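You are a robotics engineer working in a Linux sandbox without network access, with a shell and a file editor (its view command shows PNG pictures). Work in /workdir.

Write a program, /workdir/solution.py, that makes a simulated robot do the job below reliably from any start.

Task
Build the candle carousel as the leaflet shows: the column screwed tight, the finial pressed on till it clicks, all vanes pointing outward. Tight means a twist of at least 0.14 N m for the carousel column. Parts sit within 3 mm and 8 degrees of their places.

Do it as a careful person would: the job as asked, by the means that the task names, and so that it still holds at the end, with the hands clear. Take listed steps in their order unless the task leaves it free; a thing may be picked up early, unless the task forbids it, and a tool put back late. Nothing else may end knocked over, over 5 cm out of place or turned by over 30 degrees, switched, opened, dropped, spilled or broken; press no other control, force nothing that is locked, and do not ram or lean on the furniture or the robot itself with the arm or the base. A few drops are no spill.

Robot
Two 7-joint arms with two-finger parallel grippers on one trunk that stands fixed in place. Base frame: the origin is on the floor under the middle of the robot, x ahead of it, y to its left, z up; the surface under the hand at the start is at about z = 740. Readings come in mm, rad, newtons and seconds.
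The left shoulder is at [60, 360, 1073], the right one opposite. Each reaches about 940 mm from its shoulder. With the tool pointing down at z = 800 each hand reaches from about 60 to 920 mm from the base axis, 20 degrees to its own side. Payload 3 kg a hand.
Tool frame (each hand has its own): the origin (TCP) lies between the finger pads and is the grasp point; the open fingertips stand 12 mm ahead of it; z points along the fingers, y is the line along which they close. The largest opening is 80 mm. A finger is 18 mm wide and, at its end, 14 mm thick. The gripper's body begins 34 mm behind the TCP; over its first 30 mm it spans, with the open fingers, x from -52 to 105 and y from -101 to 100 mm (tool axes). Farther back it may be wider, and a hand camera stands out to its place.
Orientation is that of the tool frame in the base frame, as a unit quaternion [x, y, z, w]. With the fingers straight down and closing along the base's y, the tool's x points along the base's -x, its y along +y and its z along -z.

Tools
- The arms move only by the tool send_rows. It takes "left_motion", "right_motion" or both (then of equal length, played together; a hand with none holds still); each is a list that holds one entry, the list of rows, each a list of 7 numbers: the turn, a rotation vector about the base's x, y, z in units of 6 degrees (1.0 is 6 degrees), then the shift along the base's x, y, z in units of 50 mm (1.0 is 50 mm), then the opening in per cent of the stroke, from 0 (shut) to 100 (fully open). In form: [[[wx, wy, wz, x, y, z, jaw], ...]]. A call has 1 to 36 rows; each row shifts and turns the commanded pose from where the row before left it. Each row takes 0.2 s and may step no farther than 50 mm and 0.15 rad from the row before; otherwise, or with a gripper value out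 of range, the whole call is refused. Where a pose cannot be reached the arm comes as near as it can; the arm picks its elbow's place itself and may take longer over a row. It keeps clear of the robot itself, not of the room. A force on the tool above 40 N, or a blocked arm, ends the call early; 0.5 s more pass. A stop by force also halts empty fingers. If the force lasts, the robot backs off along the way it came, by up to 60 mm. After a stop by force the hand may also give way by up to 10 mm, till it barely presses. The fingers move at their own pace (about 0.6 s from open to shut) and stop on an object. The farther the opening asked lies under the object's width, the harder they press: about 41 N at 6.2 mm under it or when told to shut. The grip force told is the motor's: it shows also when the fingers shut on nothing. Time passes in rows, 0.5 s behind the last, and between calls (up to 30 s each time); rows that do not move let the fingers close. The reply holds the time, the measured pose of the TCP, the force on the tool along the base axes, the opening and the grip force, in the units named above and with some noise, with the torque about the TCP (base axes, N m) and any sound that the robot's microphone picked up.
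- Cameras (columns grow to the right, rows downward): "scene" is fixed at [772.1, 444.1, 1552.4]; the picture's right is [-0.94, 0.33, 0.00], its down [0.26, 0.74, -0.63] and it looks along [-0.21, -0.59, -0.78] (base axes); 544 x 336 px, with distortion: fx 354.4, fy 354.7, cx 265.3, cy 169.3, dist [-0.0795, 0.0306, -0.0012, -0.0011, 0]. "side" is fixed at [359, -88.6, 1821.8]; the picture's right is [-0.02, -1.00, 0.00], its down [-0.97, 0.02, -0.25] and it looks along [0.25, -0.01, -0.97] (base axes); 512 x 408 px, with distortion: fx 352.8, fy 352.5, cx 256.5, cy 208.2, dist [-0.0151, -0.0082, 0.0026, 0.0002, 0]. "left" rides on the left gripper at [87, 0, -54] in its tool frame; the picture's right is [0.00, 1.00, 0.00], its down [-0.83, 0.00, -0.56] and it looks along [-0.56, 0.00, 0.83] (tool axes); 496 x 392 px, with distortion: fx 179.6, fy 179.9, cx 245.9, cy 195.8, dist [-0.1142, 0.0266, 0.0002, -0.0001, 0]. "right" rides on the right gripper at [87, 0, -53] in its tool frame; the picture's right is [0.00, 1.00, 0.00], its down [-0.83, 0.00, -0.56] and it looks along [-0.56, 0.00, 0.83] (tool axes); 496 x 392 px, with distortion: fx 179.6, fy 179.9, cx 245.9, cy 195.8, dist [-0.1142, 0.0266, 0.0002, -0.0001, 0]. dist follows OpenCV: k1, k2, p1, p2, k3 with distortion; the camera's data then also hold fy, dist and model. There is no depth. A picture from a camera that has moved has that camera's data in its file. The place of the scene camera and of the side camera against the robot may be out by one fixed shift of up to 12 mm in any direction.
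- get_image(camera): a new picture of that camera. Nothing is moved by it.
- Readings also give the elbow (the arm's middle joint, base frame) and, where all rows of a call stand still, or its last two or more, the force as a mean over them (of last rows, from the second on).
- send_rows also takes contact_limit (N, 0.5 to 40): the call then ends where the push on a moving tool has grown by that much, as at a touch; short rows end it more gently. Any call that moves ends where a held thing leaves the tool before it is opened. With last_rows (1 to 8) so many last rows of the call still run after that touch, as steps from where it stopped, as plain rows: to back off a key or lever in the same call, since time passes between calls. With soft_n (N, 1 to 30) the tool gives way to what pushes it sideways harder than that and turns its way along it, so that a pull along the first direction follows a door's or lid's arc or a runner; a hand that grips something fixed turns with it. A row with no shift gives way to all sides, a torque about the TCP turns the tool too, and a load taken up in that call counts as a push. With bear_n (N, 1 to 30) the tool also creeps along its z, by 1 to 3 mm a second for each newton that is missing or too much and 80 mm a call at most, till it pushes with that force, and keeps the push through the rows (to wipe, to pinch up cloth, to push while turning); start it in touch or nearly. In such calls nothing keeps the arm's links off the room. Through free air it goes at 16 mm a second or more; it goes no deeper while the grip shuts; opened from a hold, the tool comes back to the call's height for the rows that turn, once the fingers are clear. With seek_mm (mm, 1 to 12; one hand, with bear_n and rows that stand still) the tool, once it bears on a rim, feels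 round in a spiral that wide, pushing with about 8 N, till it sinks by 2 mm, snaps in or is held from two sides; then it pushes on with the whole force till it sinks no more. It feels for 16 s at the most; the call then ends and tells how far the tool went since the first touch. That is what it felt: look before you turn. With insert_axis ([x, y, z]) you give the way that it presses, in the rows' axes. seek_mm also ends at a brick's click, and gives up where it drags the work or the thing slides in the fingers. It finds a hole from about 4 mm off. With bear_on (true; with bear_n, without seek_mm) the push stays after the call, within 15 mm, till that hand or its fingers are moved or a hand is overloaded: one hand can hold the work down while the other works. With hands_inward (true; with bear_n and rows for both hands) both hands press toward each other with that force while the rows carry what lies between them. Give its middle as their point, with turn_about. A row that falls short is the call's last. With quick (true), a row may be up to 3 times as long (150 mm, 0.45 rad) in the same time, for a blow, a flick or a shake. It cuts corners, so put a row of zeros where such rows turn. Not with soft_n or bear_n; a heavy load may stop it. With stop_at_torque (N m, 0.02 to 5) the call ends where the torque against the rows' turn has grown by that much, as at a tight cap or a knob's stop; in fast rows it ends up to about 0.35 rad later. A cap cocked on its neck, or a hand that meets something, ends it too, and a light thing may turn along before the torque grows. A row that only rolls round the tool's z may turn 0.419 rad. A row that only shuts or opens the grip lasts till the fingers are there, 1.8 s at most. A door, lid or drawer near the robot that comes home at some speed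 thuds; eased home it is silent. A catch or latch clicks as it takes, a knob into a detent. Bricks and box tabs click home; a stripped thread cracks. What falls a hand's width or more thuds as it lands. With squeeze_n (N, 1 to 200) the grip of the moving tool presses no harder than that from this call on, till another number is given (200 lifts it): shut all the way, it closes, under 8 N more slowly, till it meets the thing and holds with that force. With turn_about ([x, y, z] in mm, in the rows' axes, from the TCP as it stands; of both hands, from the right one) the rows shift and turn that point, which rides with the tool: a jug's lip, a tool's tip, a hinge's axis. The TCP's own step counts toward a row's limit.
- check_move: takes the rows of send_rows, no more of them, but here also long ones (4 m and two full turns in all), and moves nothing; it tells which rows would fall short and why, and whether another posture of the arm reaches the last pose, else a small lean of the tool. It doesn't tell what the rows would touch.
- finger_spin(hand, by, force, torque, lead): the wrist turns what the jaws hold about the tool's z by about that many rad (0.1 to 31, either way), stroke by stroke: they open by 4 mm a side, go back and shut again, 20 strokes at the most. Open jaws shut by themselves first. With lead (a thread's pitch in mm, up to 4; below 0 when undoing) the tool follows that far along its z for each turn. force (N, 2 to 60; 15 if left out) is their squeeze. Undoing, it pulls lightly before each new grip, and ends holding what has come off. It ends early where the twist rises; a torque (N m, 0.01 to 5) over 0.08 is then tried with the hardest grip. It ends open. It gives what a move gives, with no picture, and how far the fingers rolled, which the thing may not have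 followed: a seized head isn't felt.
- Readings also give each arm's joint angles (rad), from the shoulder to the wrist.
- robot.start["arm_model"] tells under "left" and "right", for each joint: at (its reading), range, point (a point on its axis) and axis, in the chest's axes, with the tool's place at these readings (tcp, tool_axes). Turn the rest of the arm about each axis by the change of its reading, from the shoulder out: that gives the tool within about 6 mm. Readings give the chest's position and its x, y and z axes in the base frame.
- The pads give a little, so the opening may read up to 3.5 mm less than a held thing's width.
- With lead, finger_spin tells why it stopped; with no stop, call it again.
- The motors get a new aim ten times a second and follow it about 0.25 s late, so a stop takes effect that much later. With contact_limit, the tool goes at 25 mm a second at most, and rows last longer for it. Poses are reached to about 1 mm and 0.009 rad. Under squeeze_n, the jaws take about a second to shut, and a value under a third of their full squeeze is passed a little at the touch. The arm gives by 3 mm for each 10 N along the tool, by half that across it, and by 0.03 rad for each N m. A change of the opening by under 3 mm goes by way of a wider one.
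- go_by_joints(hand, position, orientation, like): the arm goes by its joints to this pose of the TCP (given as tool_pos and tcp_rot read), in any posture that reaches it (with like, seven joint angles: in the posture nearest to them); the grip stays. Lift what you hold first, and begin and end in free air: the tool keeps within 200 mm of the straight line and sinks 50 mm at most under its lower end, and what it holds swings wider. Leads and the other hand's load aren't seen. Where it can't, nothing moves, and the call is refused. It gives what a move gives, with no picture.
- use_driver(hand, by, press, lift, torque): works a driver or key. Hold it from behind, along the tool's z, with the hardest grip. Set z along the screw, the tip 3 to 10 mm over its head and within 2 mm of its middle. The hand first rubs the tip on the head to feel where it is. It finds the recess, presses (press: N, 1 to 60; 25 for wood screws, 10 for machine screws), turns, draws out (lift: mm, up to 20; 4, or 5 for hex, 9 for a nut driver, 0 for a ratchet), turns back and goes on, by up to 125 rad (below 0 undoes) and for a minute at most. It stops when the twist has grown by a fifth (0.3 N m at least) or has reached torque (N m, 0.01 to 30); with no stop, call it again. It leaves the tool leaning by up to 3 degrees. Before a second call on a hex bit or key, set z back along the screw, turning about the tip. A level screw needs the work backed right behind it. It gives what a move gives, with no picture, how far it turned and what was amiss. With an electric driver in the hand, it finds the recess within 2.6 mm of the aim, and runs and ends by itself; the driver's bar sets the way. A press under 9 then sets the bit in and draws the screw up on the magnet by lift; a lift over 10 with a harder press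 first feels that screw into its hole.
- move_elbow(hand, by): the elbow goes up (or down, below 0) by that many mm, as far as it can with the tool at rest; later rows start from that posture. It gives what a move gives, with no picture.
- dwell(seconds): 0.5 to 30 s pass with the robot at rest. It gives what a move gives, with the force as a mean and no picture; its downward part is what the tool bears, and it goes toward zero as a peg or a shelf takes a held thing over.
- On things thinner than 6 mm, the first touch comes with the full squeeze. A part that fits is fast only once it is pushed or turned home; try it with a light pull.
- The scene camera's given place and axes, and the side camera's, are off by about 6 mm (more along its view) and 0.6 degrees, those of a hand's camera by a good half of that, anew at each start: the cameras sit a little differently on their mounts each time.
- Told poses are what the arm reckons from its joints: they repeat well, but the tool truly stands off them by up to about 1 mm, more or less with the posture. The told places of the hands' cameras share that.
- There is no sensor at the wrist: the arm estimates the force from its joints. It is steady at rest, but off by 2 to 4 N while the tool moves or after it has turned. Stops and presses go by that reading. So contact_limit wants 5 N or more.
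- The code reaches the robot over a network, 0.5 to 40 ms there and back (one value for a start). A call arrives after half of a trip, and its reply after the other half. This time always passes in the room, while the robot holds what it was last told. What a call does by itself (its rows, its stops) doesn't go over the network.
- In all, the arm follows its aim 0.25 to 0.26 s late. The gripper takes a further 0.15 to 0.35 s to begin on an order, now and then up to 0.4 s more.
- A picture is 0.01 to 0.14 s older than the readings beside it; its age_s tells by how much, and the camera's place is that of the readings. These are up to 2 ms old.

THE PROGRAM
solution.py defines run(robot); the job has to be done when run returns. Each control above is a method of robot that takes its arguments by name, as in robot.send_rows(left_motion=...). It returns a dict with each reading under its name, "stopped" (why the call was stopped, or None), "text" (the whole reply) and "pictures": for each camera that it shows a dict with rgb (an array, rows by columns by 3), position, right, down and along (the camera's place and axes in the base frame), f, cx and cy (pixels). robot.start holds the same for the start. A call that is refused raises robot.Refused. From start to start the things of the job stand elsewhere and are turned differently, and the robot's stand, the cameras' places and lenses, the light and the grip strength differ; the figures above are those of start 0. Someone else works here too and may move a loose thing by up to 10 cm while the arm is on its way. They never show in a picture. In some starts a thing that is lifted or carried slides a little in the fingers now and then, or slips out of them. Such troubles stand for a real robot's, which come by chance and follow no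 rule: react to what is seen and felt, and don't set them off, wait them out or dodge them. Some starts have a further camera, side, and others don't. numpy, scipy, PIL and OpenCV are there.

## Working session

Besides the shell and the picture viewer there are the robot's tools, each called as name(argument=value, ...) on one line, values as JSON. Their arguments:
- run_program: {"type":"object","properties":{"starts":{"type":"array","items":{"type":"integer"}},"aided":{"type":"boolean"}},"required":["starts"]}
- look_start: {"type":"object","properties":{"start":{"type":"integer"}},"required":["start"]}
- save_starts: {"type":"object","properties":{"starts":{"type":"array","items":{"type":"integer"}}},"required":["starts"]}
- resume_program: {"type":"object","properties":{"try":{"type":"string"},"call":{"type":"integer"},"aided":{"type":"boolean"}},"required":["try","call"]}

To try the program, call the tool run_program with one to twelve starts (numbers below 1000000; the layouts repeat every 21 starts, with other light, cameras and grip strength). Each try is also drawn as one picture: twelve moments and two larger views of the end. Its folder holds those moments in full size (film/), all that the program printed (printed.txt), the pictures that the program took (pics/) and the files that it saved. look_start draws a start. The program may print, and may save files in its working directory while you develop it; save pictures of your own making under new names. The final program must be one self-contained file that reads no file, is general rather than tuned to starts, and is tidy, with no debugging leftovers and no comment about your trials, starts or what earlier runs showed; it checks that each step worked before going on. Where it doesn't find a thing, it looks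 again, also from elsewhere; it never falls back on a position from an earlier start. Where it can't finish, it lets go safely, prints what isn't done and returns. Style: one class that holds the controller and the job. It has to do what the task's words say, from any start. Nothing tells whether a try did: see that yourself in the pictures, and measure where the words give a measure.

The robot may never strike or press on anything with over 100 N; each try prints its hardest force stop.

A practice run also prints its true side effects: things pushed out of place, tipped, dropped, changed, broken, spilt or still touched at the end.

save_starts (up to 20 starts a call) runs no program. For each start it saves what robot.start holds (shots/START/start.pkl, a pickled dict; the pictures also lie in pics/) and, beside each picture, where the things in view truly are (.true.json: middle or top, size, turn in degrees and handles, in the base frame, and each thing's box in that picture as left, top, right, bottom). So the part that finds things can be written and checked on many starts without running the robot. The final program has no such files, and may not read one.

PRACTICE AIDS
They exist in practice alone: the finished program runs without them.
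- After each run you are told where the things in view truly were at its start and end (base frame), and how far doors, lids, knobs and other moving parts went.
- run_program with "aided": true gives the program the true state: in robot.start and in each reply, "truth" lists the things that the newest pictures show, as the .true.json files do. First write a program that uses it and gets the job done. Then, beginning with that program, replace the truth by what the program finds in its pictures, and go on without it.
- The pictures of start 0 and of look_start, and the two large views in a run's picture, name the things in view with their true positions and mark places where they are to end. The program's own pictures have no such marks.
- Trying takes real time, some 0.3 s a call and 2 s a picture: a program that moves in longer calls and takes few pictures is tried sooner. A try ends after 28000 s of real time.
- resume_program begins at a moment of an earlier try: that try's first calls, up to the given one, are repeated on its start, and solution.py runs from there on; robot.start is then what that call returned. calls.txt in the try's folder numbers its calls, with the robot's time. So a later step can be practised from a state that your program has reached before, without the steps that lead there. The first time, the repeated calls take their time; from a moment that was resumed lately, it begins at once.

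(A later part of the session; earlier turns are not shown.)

```bash
cd /workdir && ls && wc -l src/* && cat tr.sh build.sh mk.py ed.py
```

```text
__pycache__
bak
build.sh
c1.py
cal.pkl
core.py
dev.py
dev2.py
dv.py
e1.py
e10.py
e11.py
e12.py
e2.py
e3.py
e4.py
e5.py
e6.py
e7.py
e8.py
e9.py
ed.py
lib_truth.py
m1.py
m2.py
m3.py
m4.py
m5.py
m6.py
m7.py
m8.py
mk.py
mont.py
o1.txt
off.py
pics
q.py
q2.py
q3.py
runs
shots
show.py
solution.py
src
start0
t1.py
t2.py
t3.py
t4.py
t4s.sh
t5.py
t6.py
t7.py
tr.sh
v
vlib.py
x_noroom.py
x_vanes.py
xh.py
xlib.py
   18 src/00_head.py
   32 src/02_const.py
   67 src/05_math.py
  196 src/06_shapes.py
   92 src/07_optics.py
  161 src/10_motion.py
  325 src/20_vision.py
  128 src/30_plan.py
  181 src/40_find.py
  161 src/50_handle.py
  269 src/60_job.py
    4 src/90_run.py
 1634 total
#!/bin/bash
# tr.sh run [grep pattern]: compact trace
for r in runs/$1*/; do echo "== $r"; sed -e 's/stopped in row \([0-9]*\) (\(left\|right\) hand): /r\1 /' -e 's/the force on the tool changed by as much as was asked.*  \[/TOUCH [/' -e 's/\([^ ]\)  */\1 /g' -e 's/\[ /[/g' $r/trace.txt | grep -v TOUCH | grep -E "${2:-.}" | cut -c1-${3:-170}; done
#!/bin/bash
cd /workdir; cat src/[0-8]*.py > core.py
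if [ -n "$1" ]; then cat core.py dev.py "$@" > solution.py; else cat core.py src/9*.py > solution.py; fi
python3 -m py_compile solution.py
"""mk.py [-r RUN CALL] [-s 'stop expr'] [-n setbacks] [extra.py]: dev build"""
import sys,os,pickle,glob,base64,zlib
os.system('cd /workdir; cat src/[0-8]*.py > core.py')
a=sys.argv[1:]; out=open('/workdir/core.py').read()+open('/workdir/dev2.py').read()
while a:
    x=a.pop(0)
    if x=='-r':
        run,n=a.pop(0),int(a.pop(0)); S=pickle.load(open(sorted(glob.glob(f'/workdir/runs/{run}*/snaps.pkl'),key=len)[0],'rb'))
        out+='RESUME=(%d,%r)\n'%(n,base64.b64encode(zlib.compress(S[n])))
    elif x=='-s': out+='def STOP(s,place): return %s\n'%a.pop(0)
    elif x=='-n': out+='SETBACKS=%s\n'%a.pop(0)
    else: out+=open(x).read()
open('/workdir/solution.py','w').write(out); compile(out,'s','exec')
"""tiny edit helper: R(file, old, new); F(file, name, newtext) replaces a whole def"""
import re,glob
def _p(f): return glob.glob(f'/workdir/src/{f}*')[0] if f[0].isdigit() else '/workdir/'+f
def R(f,old,new,n=1):
    p=_p(f); s=open(p).read(); assert s.count(old)>=1 and (n is None or s.count(old)==n),(f,old[:60],s.count(old)); open(p,'w').write(s.replace(old,new))
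def F(f,name,new):
    p=_p(f); s=open(p).read(); m=re.search(r'^( *)def %s\('%name,s,re.M); ind=m.group(1)
    e=re.compile(r'\n+(?=^ {0,%d}[^ \n])'%len(ind),re.M).search(s,m.end()); end=e.start() if e else len(s.rstrip())
    open(p,'w').write(s[:m.start()]+new.strip('\n')+s[end:] if new else s[:m.start()]+s[end:].lstrip('\n'))
```

```bash
cd /workdir && cat src/00_head* src/02_const* src/05_math* src/06_shapes*
```

```text
"""Build the candle carousel: holders, tealights, column, hub, finial, six vanes.

Lengths are in mm and angles in rad. A pose is a 4 x 4 matrix in the base frame.
"""
import itertools
from types import SimpleNamespace as Record

import cv2
import numpy as np
from scipy.optimize import least_squares
from scipy.spatial import ConvexHull, KDTree
from scipy.spatial.transform import Rotation

X, Y, Z = np.eye(3)
HANDS = ("left", "right")
deg = np.radians
inverse = np.linalg.inv


TABLE = 740.0
STILL = (np.zeros(3), np.zeros(3))
STRAIGHTEST_ELBOW = 0.6
REACH = 825.0
OTHER = {"left": "right", "right": "left"}
COMPASS = np.float32([np.cos(np.arange(10) * np.pi / 5), np.sin(np.arange(10) * np.pi / 5)])
PLAUSIBLE, SURE = 0.5, 0.7
GAMMA = 2.2

# How far a fit may move a pose: along x, y, z and about them.
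FREE = [10, 10, 10, 0.3, 0.3, 0.3]
RESTING = [10, 10, 0.1, 0.002, 0.002, 0.3]
ROCKING = [10, 10, 0.3, 0.02, 0.02, 0.3]
UPRIGHT = [10, 10, 5, 0.002, 0.002, 0.3]

# Views of the table: hand, the camera's x and y, and the way that it looks.
NEAR_VIEWS = [("left", 450, 130, 0), ("left", 600, 420, -60),
              ("right", 450, -620, 0), ("right", 450, -370, 0), ("right", 450, -120, 0)]
FAR_VIEWS = [("right", 680, -60, -60), ("right", 700, -560, 45)]
PARKING = {"left": (400, 500, 1080), "right": (400, -580, 1080)}

# For each part: how far above its seat it first can touch, where the hand stops, the tolerance of that, and the push.
SEATS = {"holder": Record(entry=4, stop=0, tolerance=2.2, force=6),
         "tealight": Record(entry=11, stop=3, tolerance=3.5, force=6),
         "column": Record(entry=12, stop=5.5, tolerance=3, force=6),
         "hub": Record(entry=24, stop=0, tolerance=3, force=6),
         "finial": Record(entry=8, stop=0, tolerance=2.5, force=18),
         "vane": Record(entry=12, stop=-1.5, tolerance=3, force=6)}
PROBES = [(0, 0), (1.5, 0), (-1.5, 0), (0, 1.2), (0, -1.2), (3, 0), (-3, 0)]
PITCH = 1.5 / (2 * np.pi)
SETBACKS = 25

def unit(v):
    v = np.asarray(v, float)
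    return v / np.maximum(np.linalg.norm(v, axis=-1, keepdims=True), 1e-12)


def norm(v):
    return np.linalg.norm(v, axis=-1)


def wrap(angle, period=2 * np.pi):
    return (angle + period / 2) % period - period / 2


def turn(vector):
    """The pose that only turns, by a rotation vector."""
    pose = np.eye(4)
    pose[:3, :3] = cv2.Rodrigues(np.asarray(vector, float))[0]
    return pose


def shift(*vector):
    """The pose that only shifts."""
    pose = np.eye(4)
    pose[:3, 3] = np.ravel(vector)
    return pose


def frame(origin, z, y):
    """The pose at origin with the given z axis and its y axis as near to y as may be."""
    z = unit(z)
    x = unit(np.cross(y, z))
    pose = shift(origin)
    pose[:3, :3] = np.c_[x, np.cross(z, x), z]
    return pose


def apply(pose, points):
    return np.asarray(points, float) @ pose[:3, :3].T + pose[:3, 3]


def difference(start, end):
    """The shift and the rotation vector, in the base axes, that lead from start to end."""
    return end[:3, 3] - start[:3, 3], Rotation.from_matrix(end[:3, :3] @ start[:3, :3].T).as_rotvec()


def fingers_down(point, yaw=0.0, pitch=0.0):
    """A tool pose with the camera looking towards yaw; pitch swings the fingers the same way."""
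    return shift(point) @ turn(Z * yaw) @ turn(Y * (np.pi - pitch))


def heading(vector):
    return np.arctan2(vector[1], vector[0])


def bearing(yaw):
    return np.array([np.cos(yaw), np.sin(yaw), 0.0])


def viewpoint(place, distance, yaw, elevation):
    """The tool pose whose camera looks at a place from that far away."""
    tool = fingers_down(np.zeros(3), yaw, deg(55.75) - elevation)
    return shift(place - apply(tool @ CAMERA_MOUNT, distance * Z)) @ tool


def without(things, *some):
    return [thing for thing in things if all(thing is not one for one in some)]


# ---------------------------------------------------------------------- shapes

def box(x, y, z):
    return np.array(list(itertools.product(x, y, z)), float)


def lathe(*profile, sides=36):
    """The corners of a turned solid, from its (radius, height) pairs."""
    return np.array([radius * bearing(yaw) + height * Z for radius, height in profile
                     for yaw in np.arange(sides) * 2 * np.pi / sides])


def thin(points, spacing):
    """One point for each cell of a grid."""
    return points[np.unique(np.round(points / spacing), axis=0, return_index=True)[1]]


def along(start, end, step):
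    count = max(1, int(norm(end - start) / step))
    return start + (end - start) * ((np.arange(count) + 0.5) / count)[:, None]


def solid(corners, step=2.5):
    """A convex solid: its planes, points on its skin, and edges as (point, tangent, two normals)."""
    hull = ConvexHull(corners)
    normals, edges, skin = hull.equations[:, :3], [], [corners]
    for face, (triangle, neighbours) in enumerate(zip(hull.simplices, hull.neighbors)):
        for k, neighbour in enumerate(neighbours):
            start, end = corners[np.delete(triangle, k)]
            if neighbour > face and normals[face] @ normals[neighbour] < 0.9999:
                edges += [(point, unit(end - start), normals[face], normals[neighbour])
                          for point in along(start, end, step)]
        a, b, c = corners[triangle]
        skin += [along(point, c, step) for point in along(a, b, step)]
    edges = np.array(edges)
    middle = (corners.min(0) + corners.max(0)) / 2
    return Record(corners=corners, planes=thin(hull.equations, 1e-3), edges=edges, middle=middle,
                  radius=norm(corners - middle).max(), skin=thin(np.vstack([edges[:, 0], *skin]), 1.4 * step))


def engraving(corners, step=2.0):
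    """The edges of an opening in a face that looks up."""
    return np.array([(point, unit(end - start), Z, Z) for start, end in zip(corners, np.roll(corners, 1, 0))
                     for point in along(start, end, step)])


def grasps(role, tip, approach, closing, width, play=8, spins=1, sides=(1,), leans=(0,), rolls=(0,), cost=0.0):
    """Ways to hold a thing, as tool poses in its frame, with the fingertips as deep as tip."""
    return [Record(role=role, width=width, opening=width + 2 * play, family=(role, cost, side, lean, roll, *approach),
                   square=roll == 0, cost=cost + abs(lean) / 15 + abs(roll) / 10,
                   pose=turn(Z * spin * 2 * np.pi / spins) @ frame(tip, approach, side * np.array(closing))
                   @ shift(10 * np.sin(deg(lean)), 0, -9 * abs(np.sin(deg(lean))))
                   @ turn(Y * deg(lean)) @ turn(X * deg(roll)) @ shift(0, 0, -12))
            for spin, side, lean, roll in itertools.product(range(spins), sides, leans, rolls)]


def from_above(depth, width, play=8):
    return grasps("top", depth * Z, -Z, Y, width, play, spins=24, leans=(0, -7, 7, -14, 14, -22, 22, -32, 32))


def from_beside(height, width):
    return grasps("side", (-width / 2 + 2, 0, height), -X, Y, width, spins=24, sides=(1, -1), leans=(0, -20, 20), cost=2)


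def vane_grasps():
    """By the post's top, by the blade's tip, and three ways for a vane that lies on its side."""
    found = grasps("top", 26.5 * Z, -Z, Y, 12, play=7, leans=(0, 10, 20, 30, -10, -20, -30), rolls=(0, -15, 15, -30, 30))
    found += grasps("top, turned", 26.5 * Z, -Z, -Y, 12, leans=(0, 15, 30, -15, -30), rolls=(0, -15, 15, -30, 30), cost=1)
    found += grasps("blade", apply(BLADE, 44 * X), -X, BLADE[:3, 2], 2, play=8, sides=(1, -1))
    leans, rolls = (0, -10, 10, -20, 20, -32, 32, -45, 45), (0, -15, 15, -30, 30)
    for rest in VANE_RESTS[:2]:
        down = -rest[2, :3]
        for depth, cost in ((5.5, 0), (3, 1)):
            for role, middle, closing, width, play, extra in (("ends", 20, Z, 40, 7, 0), ("ends", 20, Z, 40, 3, 1),
                                                              ("neck", 40, X, 14, 5, 2), ("tenon", 3, X, 10, 5, 2)):
                found += grasps(role, middle * Z + depth * down, down, closing, width, play, sides=(1, -1),
                                leans=leans, rolls=rolls, cost=cost + extra)
    return found


def shape(name, tint, solids, tinted=None, marks=(), fold=0, rests=(np.eye(4),), holds=(), contrast=None):
    """A kind of thing. It looks the same fold times in a turn about its z (0: always)."""
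    tinted = range(len(solids)) if tinted is None else tinted
    groups = [part.edges for part in solids] + list(marks)
    owner = np.concatenate([np.full(len(edges), i) for i, edges in enumerate(groups)])
    corners = np.vstack([part.corners for part in solids])
    coloured = np.vstack([solids[i].corners for i in tinted])
    size = norm(np.ptp(coloured, axis=0))
    return Record(name=name, tint=tint, solids=solids, edges=np.concatenate(groups), owner=owner,
                  tinted=np.isin(owner, tinted), corners=corners, core=spread(coloured, 26), size=size,
                  middle=(coloured.min(0) + coloured.max(0)) / 2, fold=fold, rests=rests,
                  grasps=holds, contrast=contrast or tint, skin=np.vstack([part.skin for part in solids]))


def spread(points, count):
    """So many of the points, as far from each other as may be."""
    chosen, gap = [], norm(points - points.mean(0))
    for _ in range(min(count, len(points))):
        chosen.append(points[np.argmax(gap)])
        gap = norm(points[:, None] - np.array(chosen)).min(1)
    return np.array(chosen)


BASE_TOP = 24.0
RECESSES = [turn(Z * deg(120 * k)) @ shift(58, 0, BASE_TOP - 4) for k in range(3)]
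SLOTS = [turn(Z * deg(60 * k)) @ shift(32, 0, 2) for k in range(6)]
BLADE = shift(0, 0, 24) @ turn(X * deg(35))
BLADE_OUTLINE = (6, 4), (51.1, 15), (55.2, 15.9), (59.3, 14.3), (64.8, 7), (67.7, 2.7)

VANE_RESTS = [shift(0, 0, 7) @ turn(Y * deg(-7)) @ turn(X * deg(90 * side)) for side in (-1, 1)] + [shift(0, 0, 5)]

BASE = shape("base", "brown", [solid(lathe((92, 0), (92, BASE_TOP), sides=96), 5),
                               solid(lathe((4, BASE_TOP), (4, 36), sides=8))],
             tinted=[0], marks=[engraving(apply(place, lathe((23, 4)))) for place in RECESSES], fold=3)
HOLDER = shape("holder", "red", [solid(lathe((22, 0), (22, 12.8)))], marks=[engraving(lathe((20.2, 12.8)))],
               holds=from_above(5, 44))
TEALIGHT = shape("tealight", "white", [solid(lathe((19, 0), (19, 18.2))), solid(lathe((18.9, 18.4), (18.9, 18.5)))],
                 tinted=[1], holds=from_above(7, 38), contrast="light")
COLUMN = shape("column", "pale", [solid(lathe(*profile, sides=20)) for profile in (
    [(18, 0), (19, 7), (16.8, 15), (11, 22)], [(11, 22), (11, 82)],
    [(11, 82), (13.7, 85), (13.7, 113), (7, 119)], [(2.9, 119), (2.9, 141)])], tinted=[0, 1, 2],
               holds=from_above(100, 27) + from_beside(98, 27))
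HUB = shape("hub", "pale", [solid(lathe((42.5, 0), (42.5, 14), sides=60)), solid(lathe((9, 14), (9, 36), sides=20)),
                            solid(lathe((3, 36), (3, 44), sides=10))],
            marks=[engraving(apply(place, box([-5.4, 5.4], [-3.9, 3.9], [12])[[0, 1, 3, 2]])) for place in SLOTS],
            fold=6, holds=from_above(20, 18))
FINIAL = shape("finial", "red", [solid(lathe((9.2, 0), (9.2, 10), sides=20)),
                                 solid(lathe((9.2, 10), (10.7, 12.6), (9.8, 21), (7.2, 27.6), (1, 37), sides=20))],
               holds=from_above(7, 21) + from_beside(17, 21))
VANE = shape("vane", "blue", [solid(box([-4.6, 4.6], [-3.5, 3.5], [0, 12]), 2), solid(box([-6.8, 6.8], [-5.8, 5.8], [12, 39.9]), 2),
                              solid(apply(BLADE, np.vstack([box([x], [-y, y], [-1, 1]) for x, y in BLADE_OUTLINE])), 2)],
             fold=1, rests=VANE_RESTS, holds=vane_grasps())
RACK = shape("rack", "pale", [solid(box([-100, 100], [-70, 70], [0, 17]), 5)], fold=2)

FINISHED = shape("carousel", "blue", [solid(lathe((104, 145), (104, 185)), 8), solid(lathe((20, 0), (12, 215)), 5),
                                      solid(lathe((80, 0), (80, 42)), 5)])

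SHEET = shift(0, 0, 4) @ turn(Y * deg(-60))
LEAFLET = shape("leaflet", "white", [solid(np.vstack([apply(SHEET, box([0, 302], [-211, 211], [0])),
                                                      box([-2, 220], [-211, 211], [0])]), 8)], fold=1)
WALL = box([190], np.arange(-800, 800, 20), np.arange(0, 500, 20))
PRINTS = apply(SHEET, box([29, 116, 214], [-133, 0, 135], [0]))

CAMERA_MOUNT = shift(86.65, 0, -53.55) @ turn(Z * deg(90)) @ turn(X * deg(-34.25))


def gripper(opening):
    """The hand as boxes (low corner, high corner) in the tool frame; the camera's come last."""
    boxes = []
    for side in (-1, 1):
        boxes.append([[-9, side * opening / 2, -10], [9, side * (opening / 2 + 14), 12]])
        boxes.append([[-10.5, side * (opening / 2 + 2), -34], [10.5, side * (opening / 2 + 27), -10]])
    boxes += [[[-31, -102, -100], [31, 102, -34]], [[-53, -40, -100], [-30, 40, -36]],
              [[-50, -50, -200], [50, 50, -100]],
              [[30, -12, -105], [75, 12, -55]], [[64, -20, -80], [106, 20, -34]]]
    return np.sort(boxes, axis=1)


def gripper_skin(opening):
    return np.vstack([box(*(np.linspace(low, high, int((high - low) / 9) + 2) for low, high in part.T))
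                      for part in gripper(opening)])


def gaps(tool, opening, points, load=None, floor=TABLE):
    """The room left round the fingers and the load, and round the hand's body; the floor counts only when touched."""
    boxes = gripper(opening)
    if load is not None:
        boxes = np.concatenate([boxes, load])
    local = apply(inverse(tool), points[norm(points - apply(tool, -50 * Z)) < 220])
    room = np.maximum(boxes[:, None, 0] - local, local - boxes[:, None, 1]).max(2).min(1, initial=99)
    room[4:9] -= 3
    height = tool[2, 3] + np.sum(np.min(boxes * tool[2, :3], 1), 1) - floor - 0.7
    height[4:9] -= 4
    room = np.where(height < 0, np.minimum(room, height), room)
    return np.delete(room, np.s_[4:9]).min(), room[4:9].min()


def fitting(kind, hold, width, role):
    """The plain grasps of a role that leave room for a hand which has this hold already."""
    other = apply(hold, gripper_skin(width + 14))
    return [grasp for grasp in kind.grasps if grasp.role == role and grasp.cost == 0
            and min(gaps(grasp.pose, grasp.opening, other, floor=-np.inf)) > 3]


def stands_in_hand(hold):
    """Whether a vane is held by its post's top so that the hand will clear the finial and the other vanes."""
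    lean = np.arctan2(-hold[0, 2], -hold[2, 2])
    return deg(-5) < lean < deg(24) and hold[1, 1] > 0.99 and 36.5 < hold[2, 3] < 45 and abs(hold[0, 3]) < 5


def apart(kind, one, other):
    """How far two poses of a thing differ, a turn that doesn't show left aside."""
    points = kind.core if kind.fold == 1 else np.array([kind.middle - Z * kind.size / 2, kind.middle + Z * kind.size / 2])
    return norm(apply(one, points) - apply(other, points)).max()
```

```bash
cd /workdir && cat src/07_optics* src/10_motion*
```

```text
# ---------------------------------------------------------------------- optics

def project(view, points):
    """The pixels of points in the base frame; what the lens can't show goes far outside."""
    local = (points - view.pose[:3, 3]) @ view.pose[:3, :3]
    depth = np.maximum(local[..., 2], 1.0)
    x, y = local[..., 0] / depth, local[..., 1] / depth
    k1, k2, p1, p2, k3 = view.dist
    r2 = np.minimum(x * x + y * y, 6.0)
    radial = 1 + r2 * (k1 + r2 * (k2 + r2 * k3))
    return np.stack([x * radial + 2 * p1 * x * y + p2 * (r2 + 2 * x * x),
                     y * radial + 2 * p2 * x * y + p1 * (r2 + 2 * y * y)], -1) * view.focal + view.centre


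def onto_level(view, pixels, height):
    """Where the rays through the pixels meet a level plane."""
    lens = np.array([[view.focal[0], 0, view.centre[0]], [0, view.focal[1], view.centre[1]], [0, 0, 1]])
    flat = cv2.undistortPoints(np.float32(pixels)[:, None], lens, np.array(view.dist))[:, 0]
    rays = np.c_[flat, np.ones(len(flat))] @ view.pose[:3, :3].T
    return view.pose[:3, 3] + rays * ((height - view.pose[2, 3]) / np.minimum(rays[:, 2:], -1e-3))


def sample(image, pixels, outside=0.0, method=cv2.INTER_LINEAR):
    flat = np.float32(np.clip(pixels, -99, 9999)).reshape(-1, 2)
    padded = np.resize(flat, (len(flat) // 1000 + 1, 1000, 2))
    values = cv2.remap(image, padded, None, method, borderValue=(outside,) * 3)
    return values.reshape(-1, *image.shape[2:])[:len(flat)].reshape(*pixels.shape[:-1], *image.shape[2:])


def ramp(value, low, high):
    return np.clip((value - low) / (high - low), 0, 1).astype(np.float32)


def tints(rgb):
    """How far each pixel has each colour, judged against the grey of the table."""
    log = np.log(cv2.GaussianBlur(rgb, (0, 0), 0.6) + 0.025)
    chroma = log[..., :2] - log[..., 1:]
    some = chroma[:320:4, ::4].reshape(-1, 2)
    grey = np.array([0.1, 0.09])
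    for tolerance in (0.25, 0.15, 0.08, 0.08):
        grey = np.median(np.vstack([grey, some[norm(some - grey) < tolerance]]), axis=0)
    a, b = np.moveaxis(chroma - grey, -1, 0)
    light = log.mean(2)
    neutral = 1 - ramp(np.hypot(a, b), 0.12, 0.2)
    weight = neutral * (np.arange(len(rgb)) < 320)[:, None]
    for _ in range(3):
        total, count = (cv2.GaussianBlur(cv2.resize(layer, None, fx=0.125, fy=0.125, interpolation=cv2.INTER_AREA), (0, 0), 6)
                        for layer in (weight * light, weight))
        glow = light - cv2.resize(total / (count + 1e-9), light.shape[::-1])
        weight = weight * (1.02 - ramp(np.abs(glow), 0.1, 0.25))
    return {"blue": ramp(0.15 * ramp(-glow, 0.4, 1.0) - b, 0.08, 0.28), "red": ramp(a - 2 * np.abs(b), 0.1, 0.35),
            "pale": ramp(b, 0.09, 0.2) * ramp(b - 1.2 * a, -0.05, 0.05) * ramp(a, -0.05, 0.02),
            "brown": ramp(np.minimum(a, 1.5 * b), 0.06, 0.16) * ramp(1.6 * a - b, -0.05, 0.1),
            "white": neutral * ramp(glow, 0.06, 0.22), "table": neutral * ramp(glow, -1.2, -0.8),
            "light": 4 * light - 3 * ramp(np.hypot(a, b), 0.4, 0.6)}


def screened(eye, points, part, grow):
    """Which points a convex solid hides from the eye; all in the solid's frame."""
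    rays = points - eye
    nearest = np.clip(rays @ (part.middle - eye) / np.sum(rays * rays, 1), 0, 1)
    hidden = norm(eye + nearest[:, None] * rays - part.middle) < part.radius + grow
    if hidden.any():
        height = part.planes[:, :3] @ eye + part.planes[:, 3] - grow
        slope = rays[hidden] @ part.planes[:, :3].T
        crossing = -height / np.where(np.abs(slope) < 1e-9, 1e-9, slope)
        enter, leave = np.where(slope < 0, crossing, 0).max(1), np.where(slope >= 0, crossing, 1).min(1)
        hidden[hidden] = np.maximum(enter, 0) < np.minimum(leave, 1)
    return hidden


def strongest_edges(view, edges, reach, tint):
    """Search along the normals: the offset of the best edge, and its contrast."""
    pixels, normals, outline = edges.pixels, edges.normals, edges.outline
    steps = np.arange(-reach - 2, reach + 2.01, 0.25)
    path = pixels[:, None] + steps[:, None] * normals[:, None]
    sideways = (normals[:, ::-1] * [-1, 1])[:, None]
    profile = sum(sample(view.rgb, path + k * sideways, method=cv2.INTER_CUBIC) for k in (-1, 0, 1)) / 3
    slope = norm(profile[:, 6:] - profile[:, :-6])
    colour = sample(view.tints[tint], path)
    fading = np.where(outline[:, None], ramp(colour[:, :-16] - colour[:, 16:], 0, 1), 0)
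    rows = np.arange(len(pixels))
    best = np.argmax(slope[:, 5:-5] * (0.2 + fading), 1) + 5
    light, middle, around = np.abs(profile) ** GAMMA, best, np.arange(-5, 6)
    for _ in range(2):
        taps = np.clip(np.round(middle), 5, slope.shape[1] - 6).astype(int)[:, None] + around
        window = norm(light[rows[:, None], taps + 6] - light[rows[:, None], taps])
        window = np.maximum(window - 0.4 * window.max(1, keepdims=True), 0)
        middle = taps[:, 5] + window @ around / (window.sum(1) + 1e-9)
    return steps[3] + 0.25 * middle, slope[rows, best] / (profile.mean((1, 2)) + 0.05)


class Carousel:
    """The controller of both arms and the job that they do.

    A step that goes wrong raises RuntimeError; the job then frees the hands, looks again and goes on.
    """

    def __init__(self, robot):
        self.robot = robot
        self.now = robot.start
        self.model = robot.start["arm_model"]
        self.aim = {hand: self.pose(hand) for hand in HANDS}
        self.jaw = {hand: 80.0 for hand in HANDS}
        self.camera = {hand: CAMERA_MOUNT for hand in HANDS}
        self.held = {hand: None for hand in HANDS}
        self.random = np.random.default_rng(0)
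        self.sounds = ""
        self.things = []
        self.places = []
        self.clutter = np.zeros((0, 3))
        self.table = np.zeros((0, 3))
        self.base = Record(kind=BASE, thing=None, on=None)
        self.tight = False

    # ---------------------------------------------------------------- readings

    def pose(self, hand):
        pose = shift(self.now[hand + "_tool_pos"])
        pose[:3, :3] = Rotation.from_quat(self.now[hand + "_tcp_rot"]).as_matrix()
        return pose

    def joints(self, hand):
        return np.array(self.now[hand + "_joint angles"])

    def opening(self, hand):
        return self.now[hand + "_opening"]

    def twist(self, hand):
        """The torque on the tool about its own axis."""
        return self.now[hand + "_wrist_torque"] @ self.pose(hand)[:3, 2]

    def call(self, control, **arguments):
        try:
            reply = getattr(self.robot, control)(**arguments)
        except self.robot.Refused as refusal:
            raise RuntimeError(f"{control} was refused: {refusal}") from refusal
        self.now = {**self.now, **reply}
        self.sounds += str(reply.get("heard") or "")
        for hand, thing in self.held.items():
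            if thing:
                thing.pose = self.pose(hand) @ inverse(thing.hold)
        return reply

    def move(self, control, hand, reached, /, **arguments):
        """Make a call that moves a hand; returns whether it ended at the touch or twist that was asked for."""
        stopped = self.call(control, **arguments)["stopped"]
        self.aim[hand] = self.pose(hand) if stopped else reached
        if stopped and "left the tool" in stopped and self.held[hand]:
            raise RuntimeError(f"the {self.lose(hand).kind.name} slipped out")
        if stopped and "asked" not in stopped:
            raise RuntimeError(f"the {hand} hand was stopped: {stopped}")
        return bool(stopped)

    # -------------------------------------------------------------- kinematics

    def forward(self, hand, joints):
        """The tool pose, and a point on each joint's axis with that axis."""
        model = self.model[hand]
        pose = shift(self.now["chest position"])
        points, axes = np.empty((7, 3)), np.empty((7, 3))
        for i, (point, axis, at) in enumerate(zip(model["point"], model["axis"], model["at"])):
            points[i], axes[i] = apply(pose, point), pose[:3, :3] @ axis
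            step = turn(np.multiply(axis, joints[i] - at))
            step[:3, 3] = point - step[:3, :3] @ point
            pose = pose @ step
        tool = shift(model["tcp"])
        tool[:3, :3] = np.transpose(model["tool_axes"])
        return pose @ tool, points, axes

    def shoulder(self, hand):
        return np.add(self.now["chest position"], self.model[hand]["point"][0])

    def solve(self, hand, goal, seed, relax=False):
        """Joint angles near the seed that reach the goal, or None. With relax they shun their limits."""
        low, high = np.transpose(self.model[hand]["range"]) + [[0.1], [-0.1]]
        low[3] = STRAIGHTEST_ELBOW
        joints = np.clip(seed, low, high)
        for step in range(40):
            pose, points, axes = self.forward(hand, joints)
            move, rotation = difference(pose, goal)
            error = np.r_[move / 400, rotation]
            easing = relax and step < 15
            if norm(error) < 1e-3 and not easing:
                return joints
            jacobian = np.c_[np.cross(axes, pose[:3, 3] - points) / 400, axes].T
            pseudo = jacobian.T @ np.linalg.inv(jacobian @ jacobian.T + 1e-3 * np.eye(6))
            change = pseudo @ error
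            if easing:
                push = np.maximum(0, low + 0.4 - joints) - np.maximum(0, joints - high + 0.4)
                wish = push - 0.3 * joints * [0, 0, 1, 0, 0.3, 0, 0]
                change += wish - pseudo @ jacobian @ wish
            joints = np.clip(joints + change * min(1, 0.5 / np.abs(change).max()), low, high)
        return None

    def strain(self, hand, joints):
        """How awkward a posture is, and how far from the present one."""
        low, high = np.transpose(self.model[hand]["range"])
        low[3] = STRAIGHTEST_ELBOW - 0.25
        cramp = np.maximum(0, 0.5 - np.minimum(joints - low, high - joints))
        return 3 * cramp.sum() + 0.5 * abs(joints[2]) + 0.1 * abs(joints[4]) + 0.1 * np.abs(joints - self.joints(hand)).max()

    def postures(self, hand, goal):
        """Joint angles that reach the goal, the most comfortable first."""
        offset = apply(goal, -200 * Z) - self.shoulder(hand)
        swing = heading(offset) * self.model[hand]["axis"][0][2]
        found = [self.solve(hand, goal, np.array([swing, 0.1, 0, 2.0, 0, 1.1, wrist]), relax=True) for wrist in (-2.4, 0.8)]
        return sorted((joints for joints in found if joints is not None), key=lambda joints: self.strain(hand, joints))

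    # ------------------------------------------------------------------ motion

    def rows(self, hand, rows, **options):
        """Play rows of (rotation vector, shift) at the hand's present jaw order."""
        motion = [[*map(float, np.r_[rotation / deg(6), move / 50]), self.jaw[hand] / 0.8] for rotation, move in rows]
        reached = self.aim[hand].copy()
        for rotation, move in rows:
            reached[:3, :3] = turn(rotation)[:3, :3] @ reached[:3, :3]
            reached[:3, 3] += move
        return self.move("send_rows", hand, reached, **{hand + "_motion": [motion]}, **options)

    def line(self, hand, goal, speed=150, **options):
        """Move in a straight line; returns whether a touch ended the move."""
        move, rotation = difference(self.aim[hand], goal)
        count = int(max(1, np.ceil(norm(move) / (speed * 0.2)), np.ceil(norm(rotation) / 0.1)))
        return any(self.rows(hand, [(rotation / count, move / count)] * min(36, count - first), **options)
                   for first in range(0, count, 36))

    def settle(self, hand, goal, speed=60):
        """Move in a straight line, and then take out what the arm stays off its goal."""
        self.line(hand, goal, speed)
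        for _ in range(3):
            move, rotation = difference(self.pose(hand), goal)
            if norm(move[:2]) < 0.4 or norm(move) > 3:
                break
            self.rows(hand, [(0.7 * rotation, 0.7 * move)])
            self.aim[hand] = goal

    def grip(self, hand, opening, squeeze=200):
        self.jaw[hand] = float(opening)
        self.rows(hand, [STILL] * 3, squeeze_n=squeeze)

    def swing(self, hand, goal, joints):
        """Go by the joints; a way that bends far off the straight line is taken in halves."""
        line = np.linspace(self.aim[hand][:3, 3], goal[:3, 3], 30)
        postures = np.linspace(self.joints(hand), joints, 9)
        poses = [self.forward(hand, posture)[0] for posture in postures]
        if any(norm(line - pose[:3, 3]).min() > 150 or pose[2, 3] < line[:, 2].min() - 35 for pose in poses):
            self.swing(hand, poses[4], postures[4])
            return self.swing(hand, goal, joints)
        self.move("go_by_joints", hand, goal, position=goal[:3, 3].tolist(), like=joints.tolist(),
                  orientation=Rotation.from_matrix(goal[:3, :3]).as_quat().tolist(), hand=hand)
```

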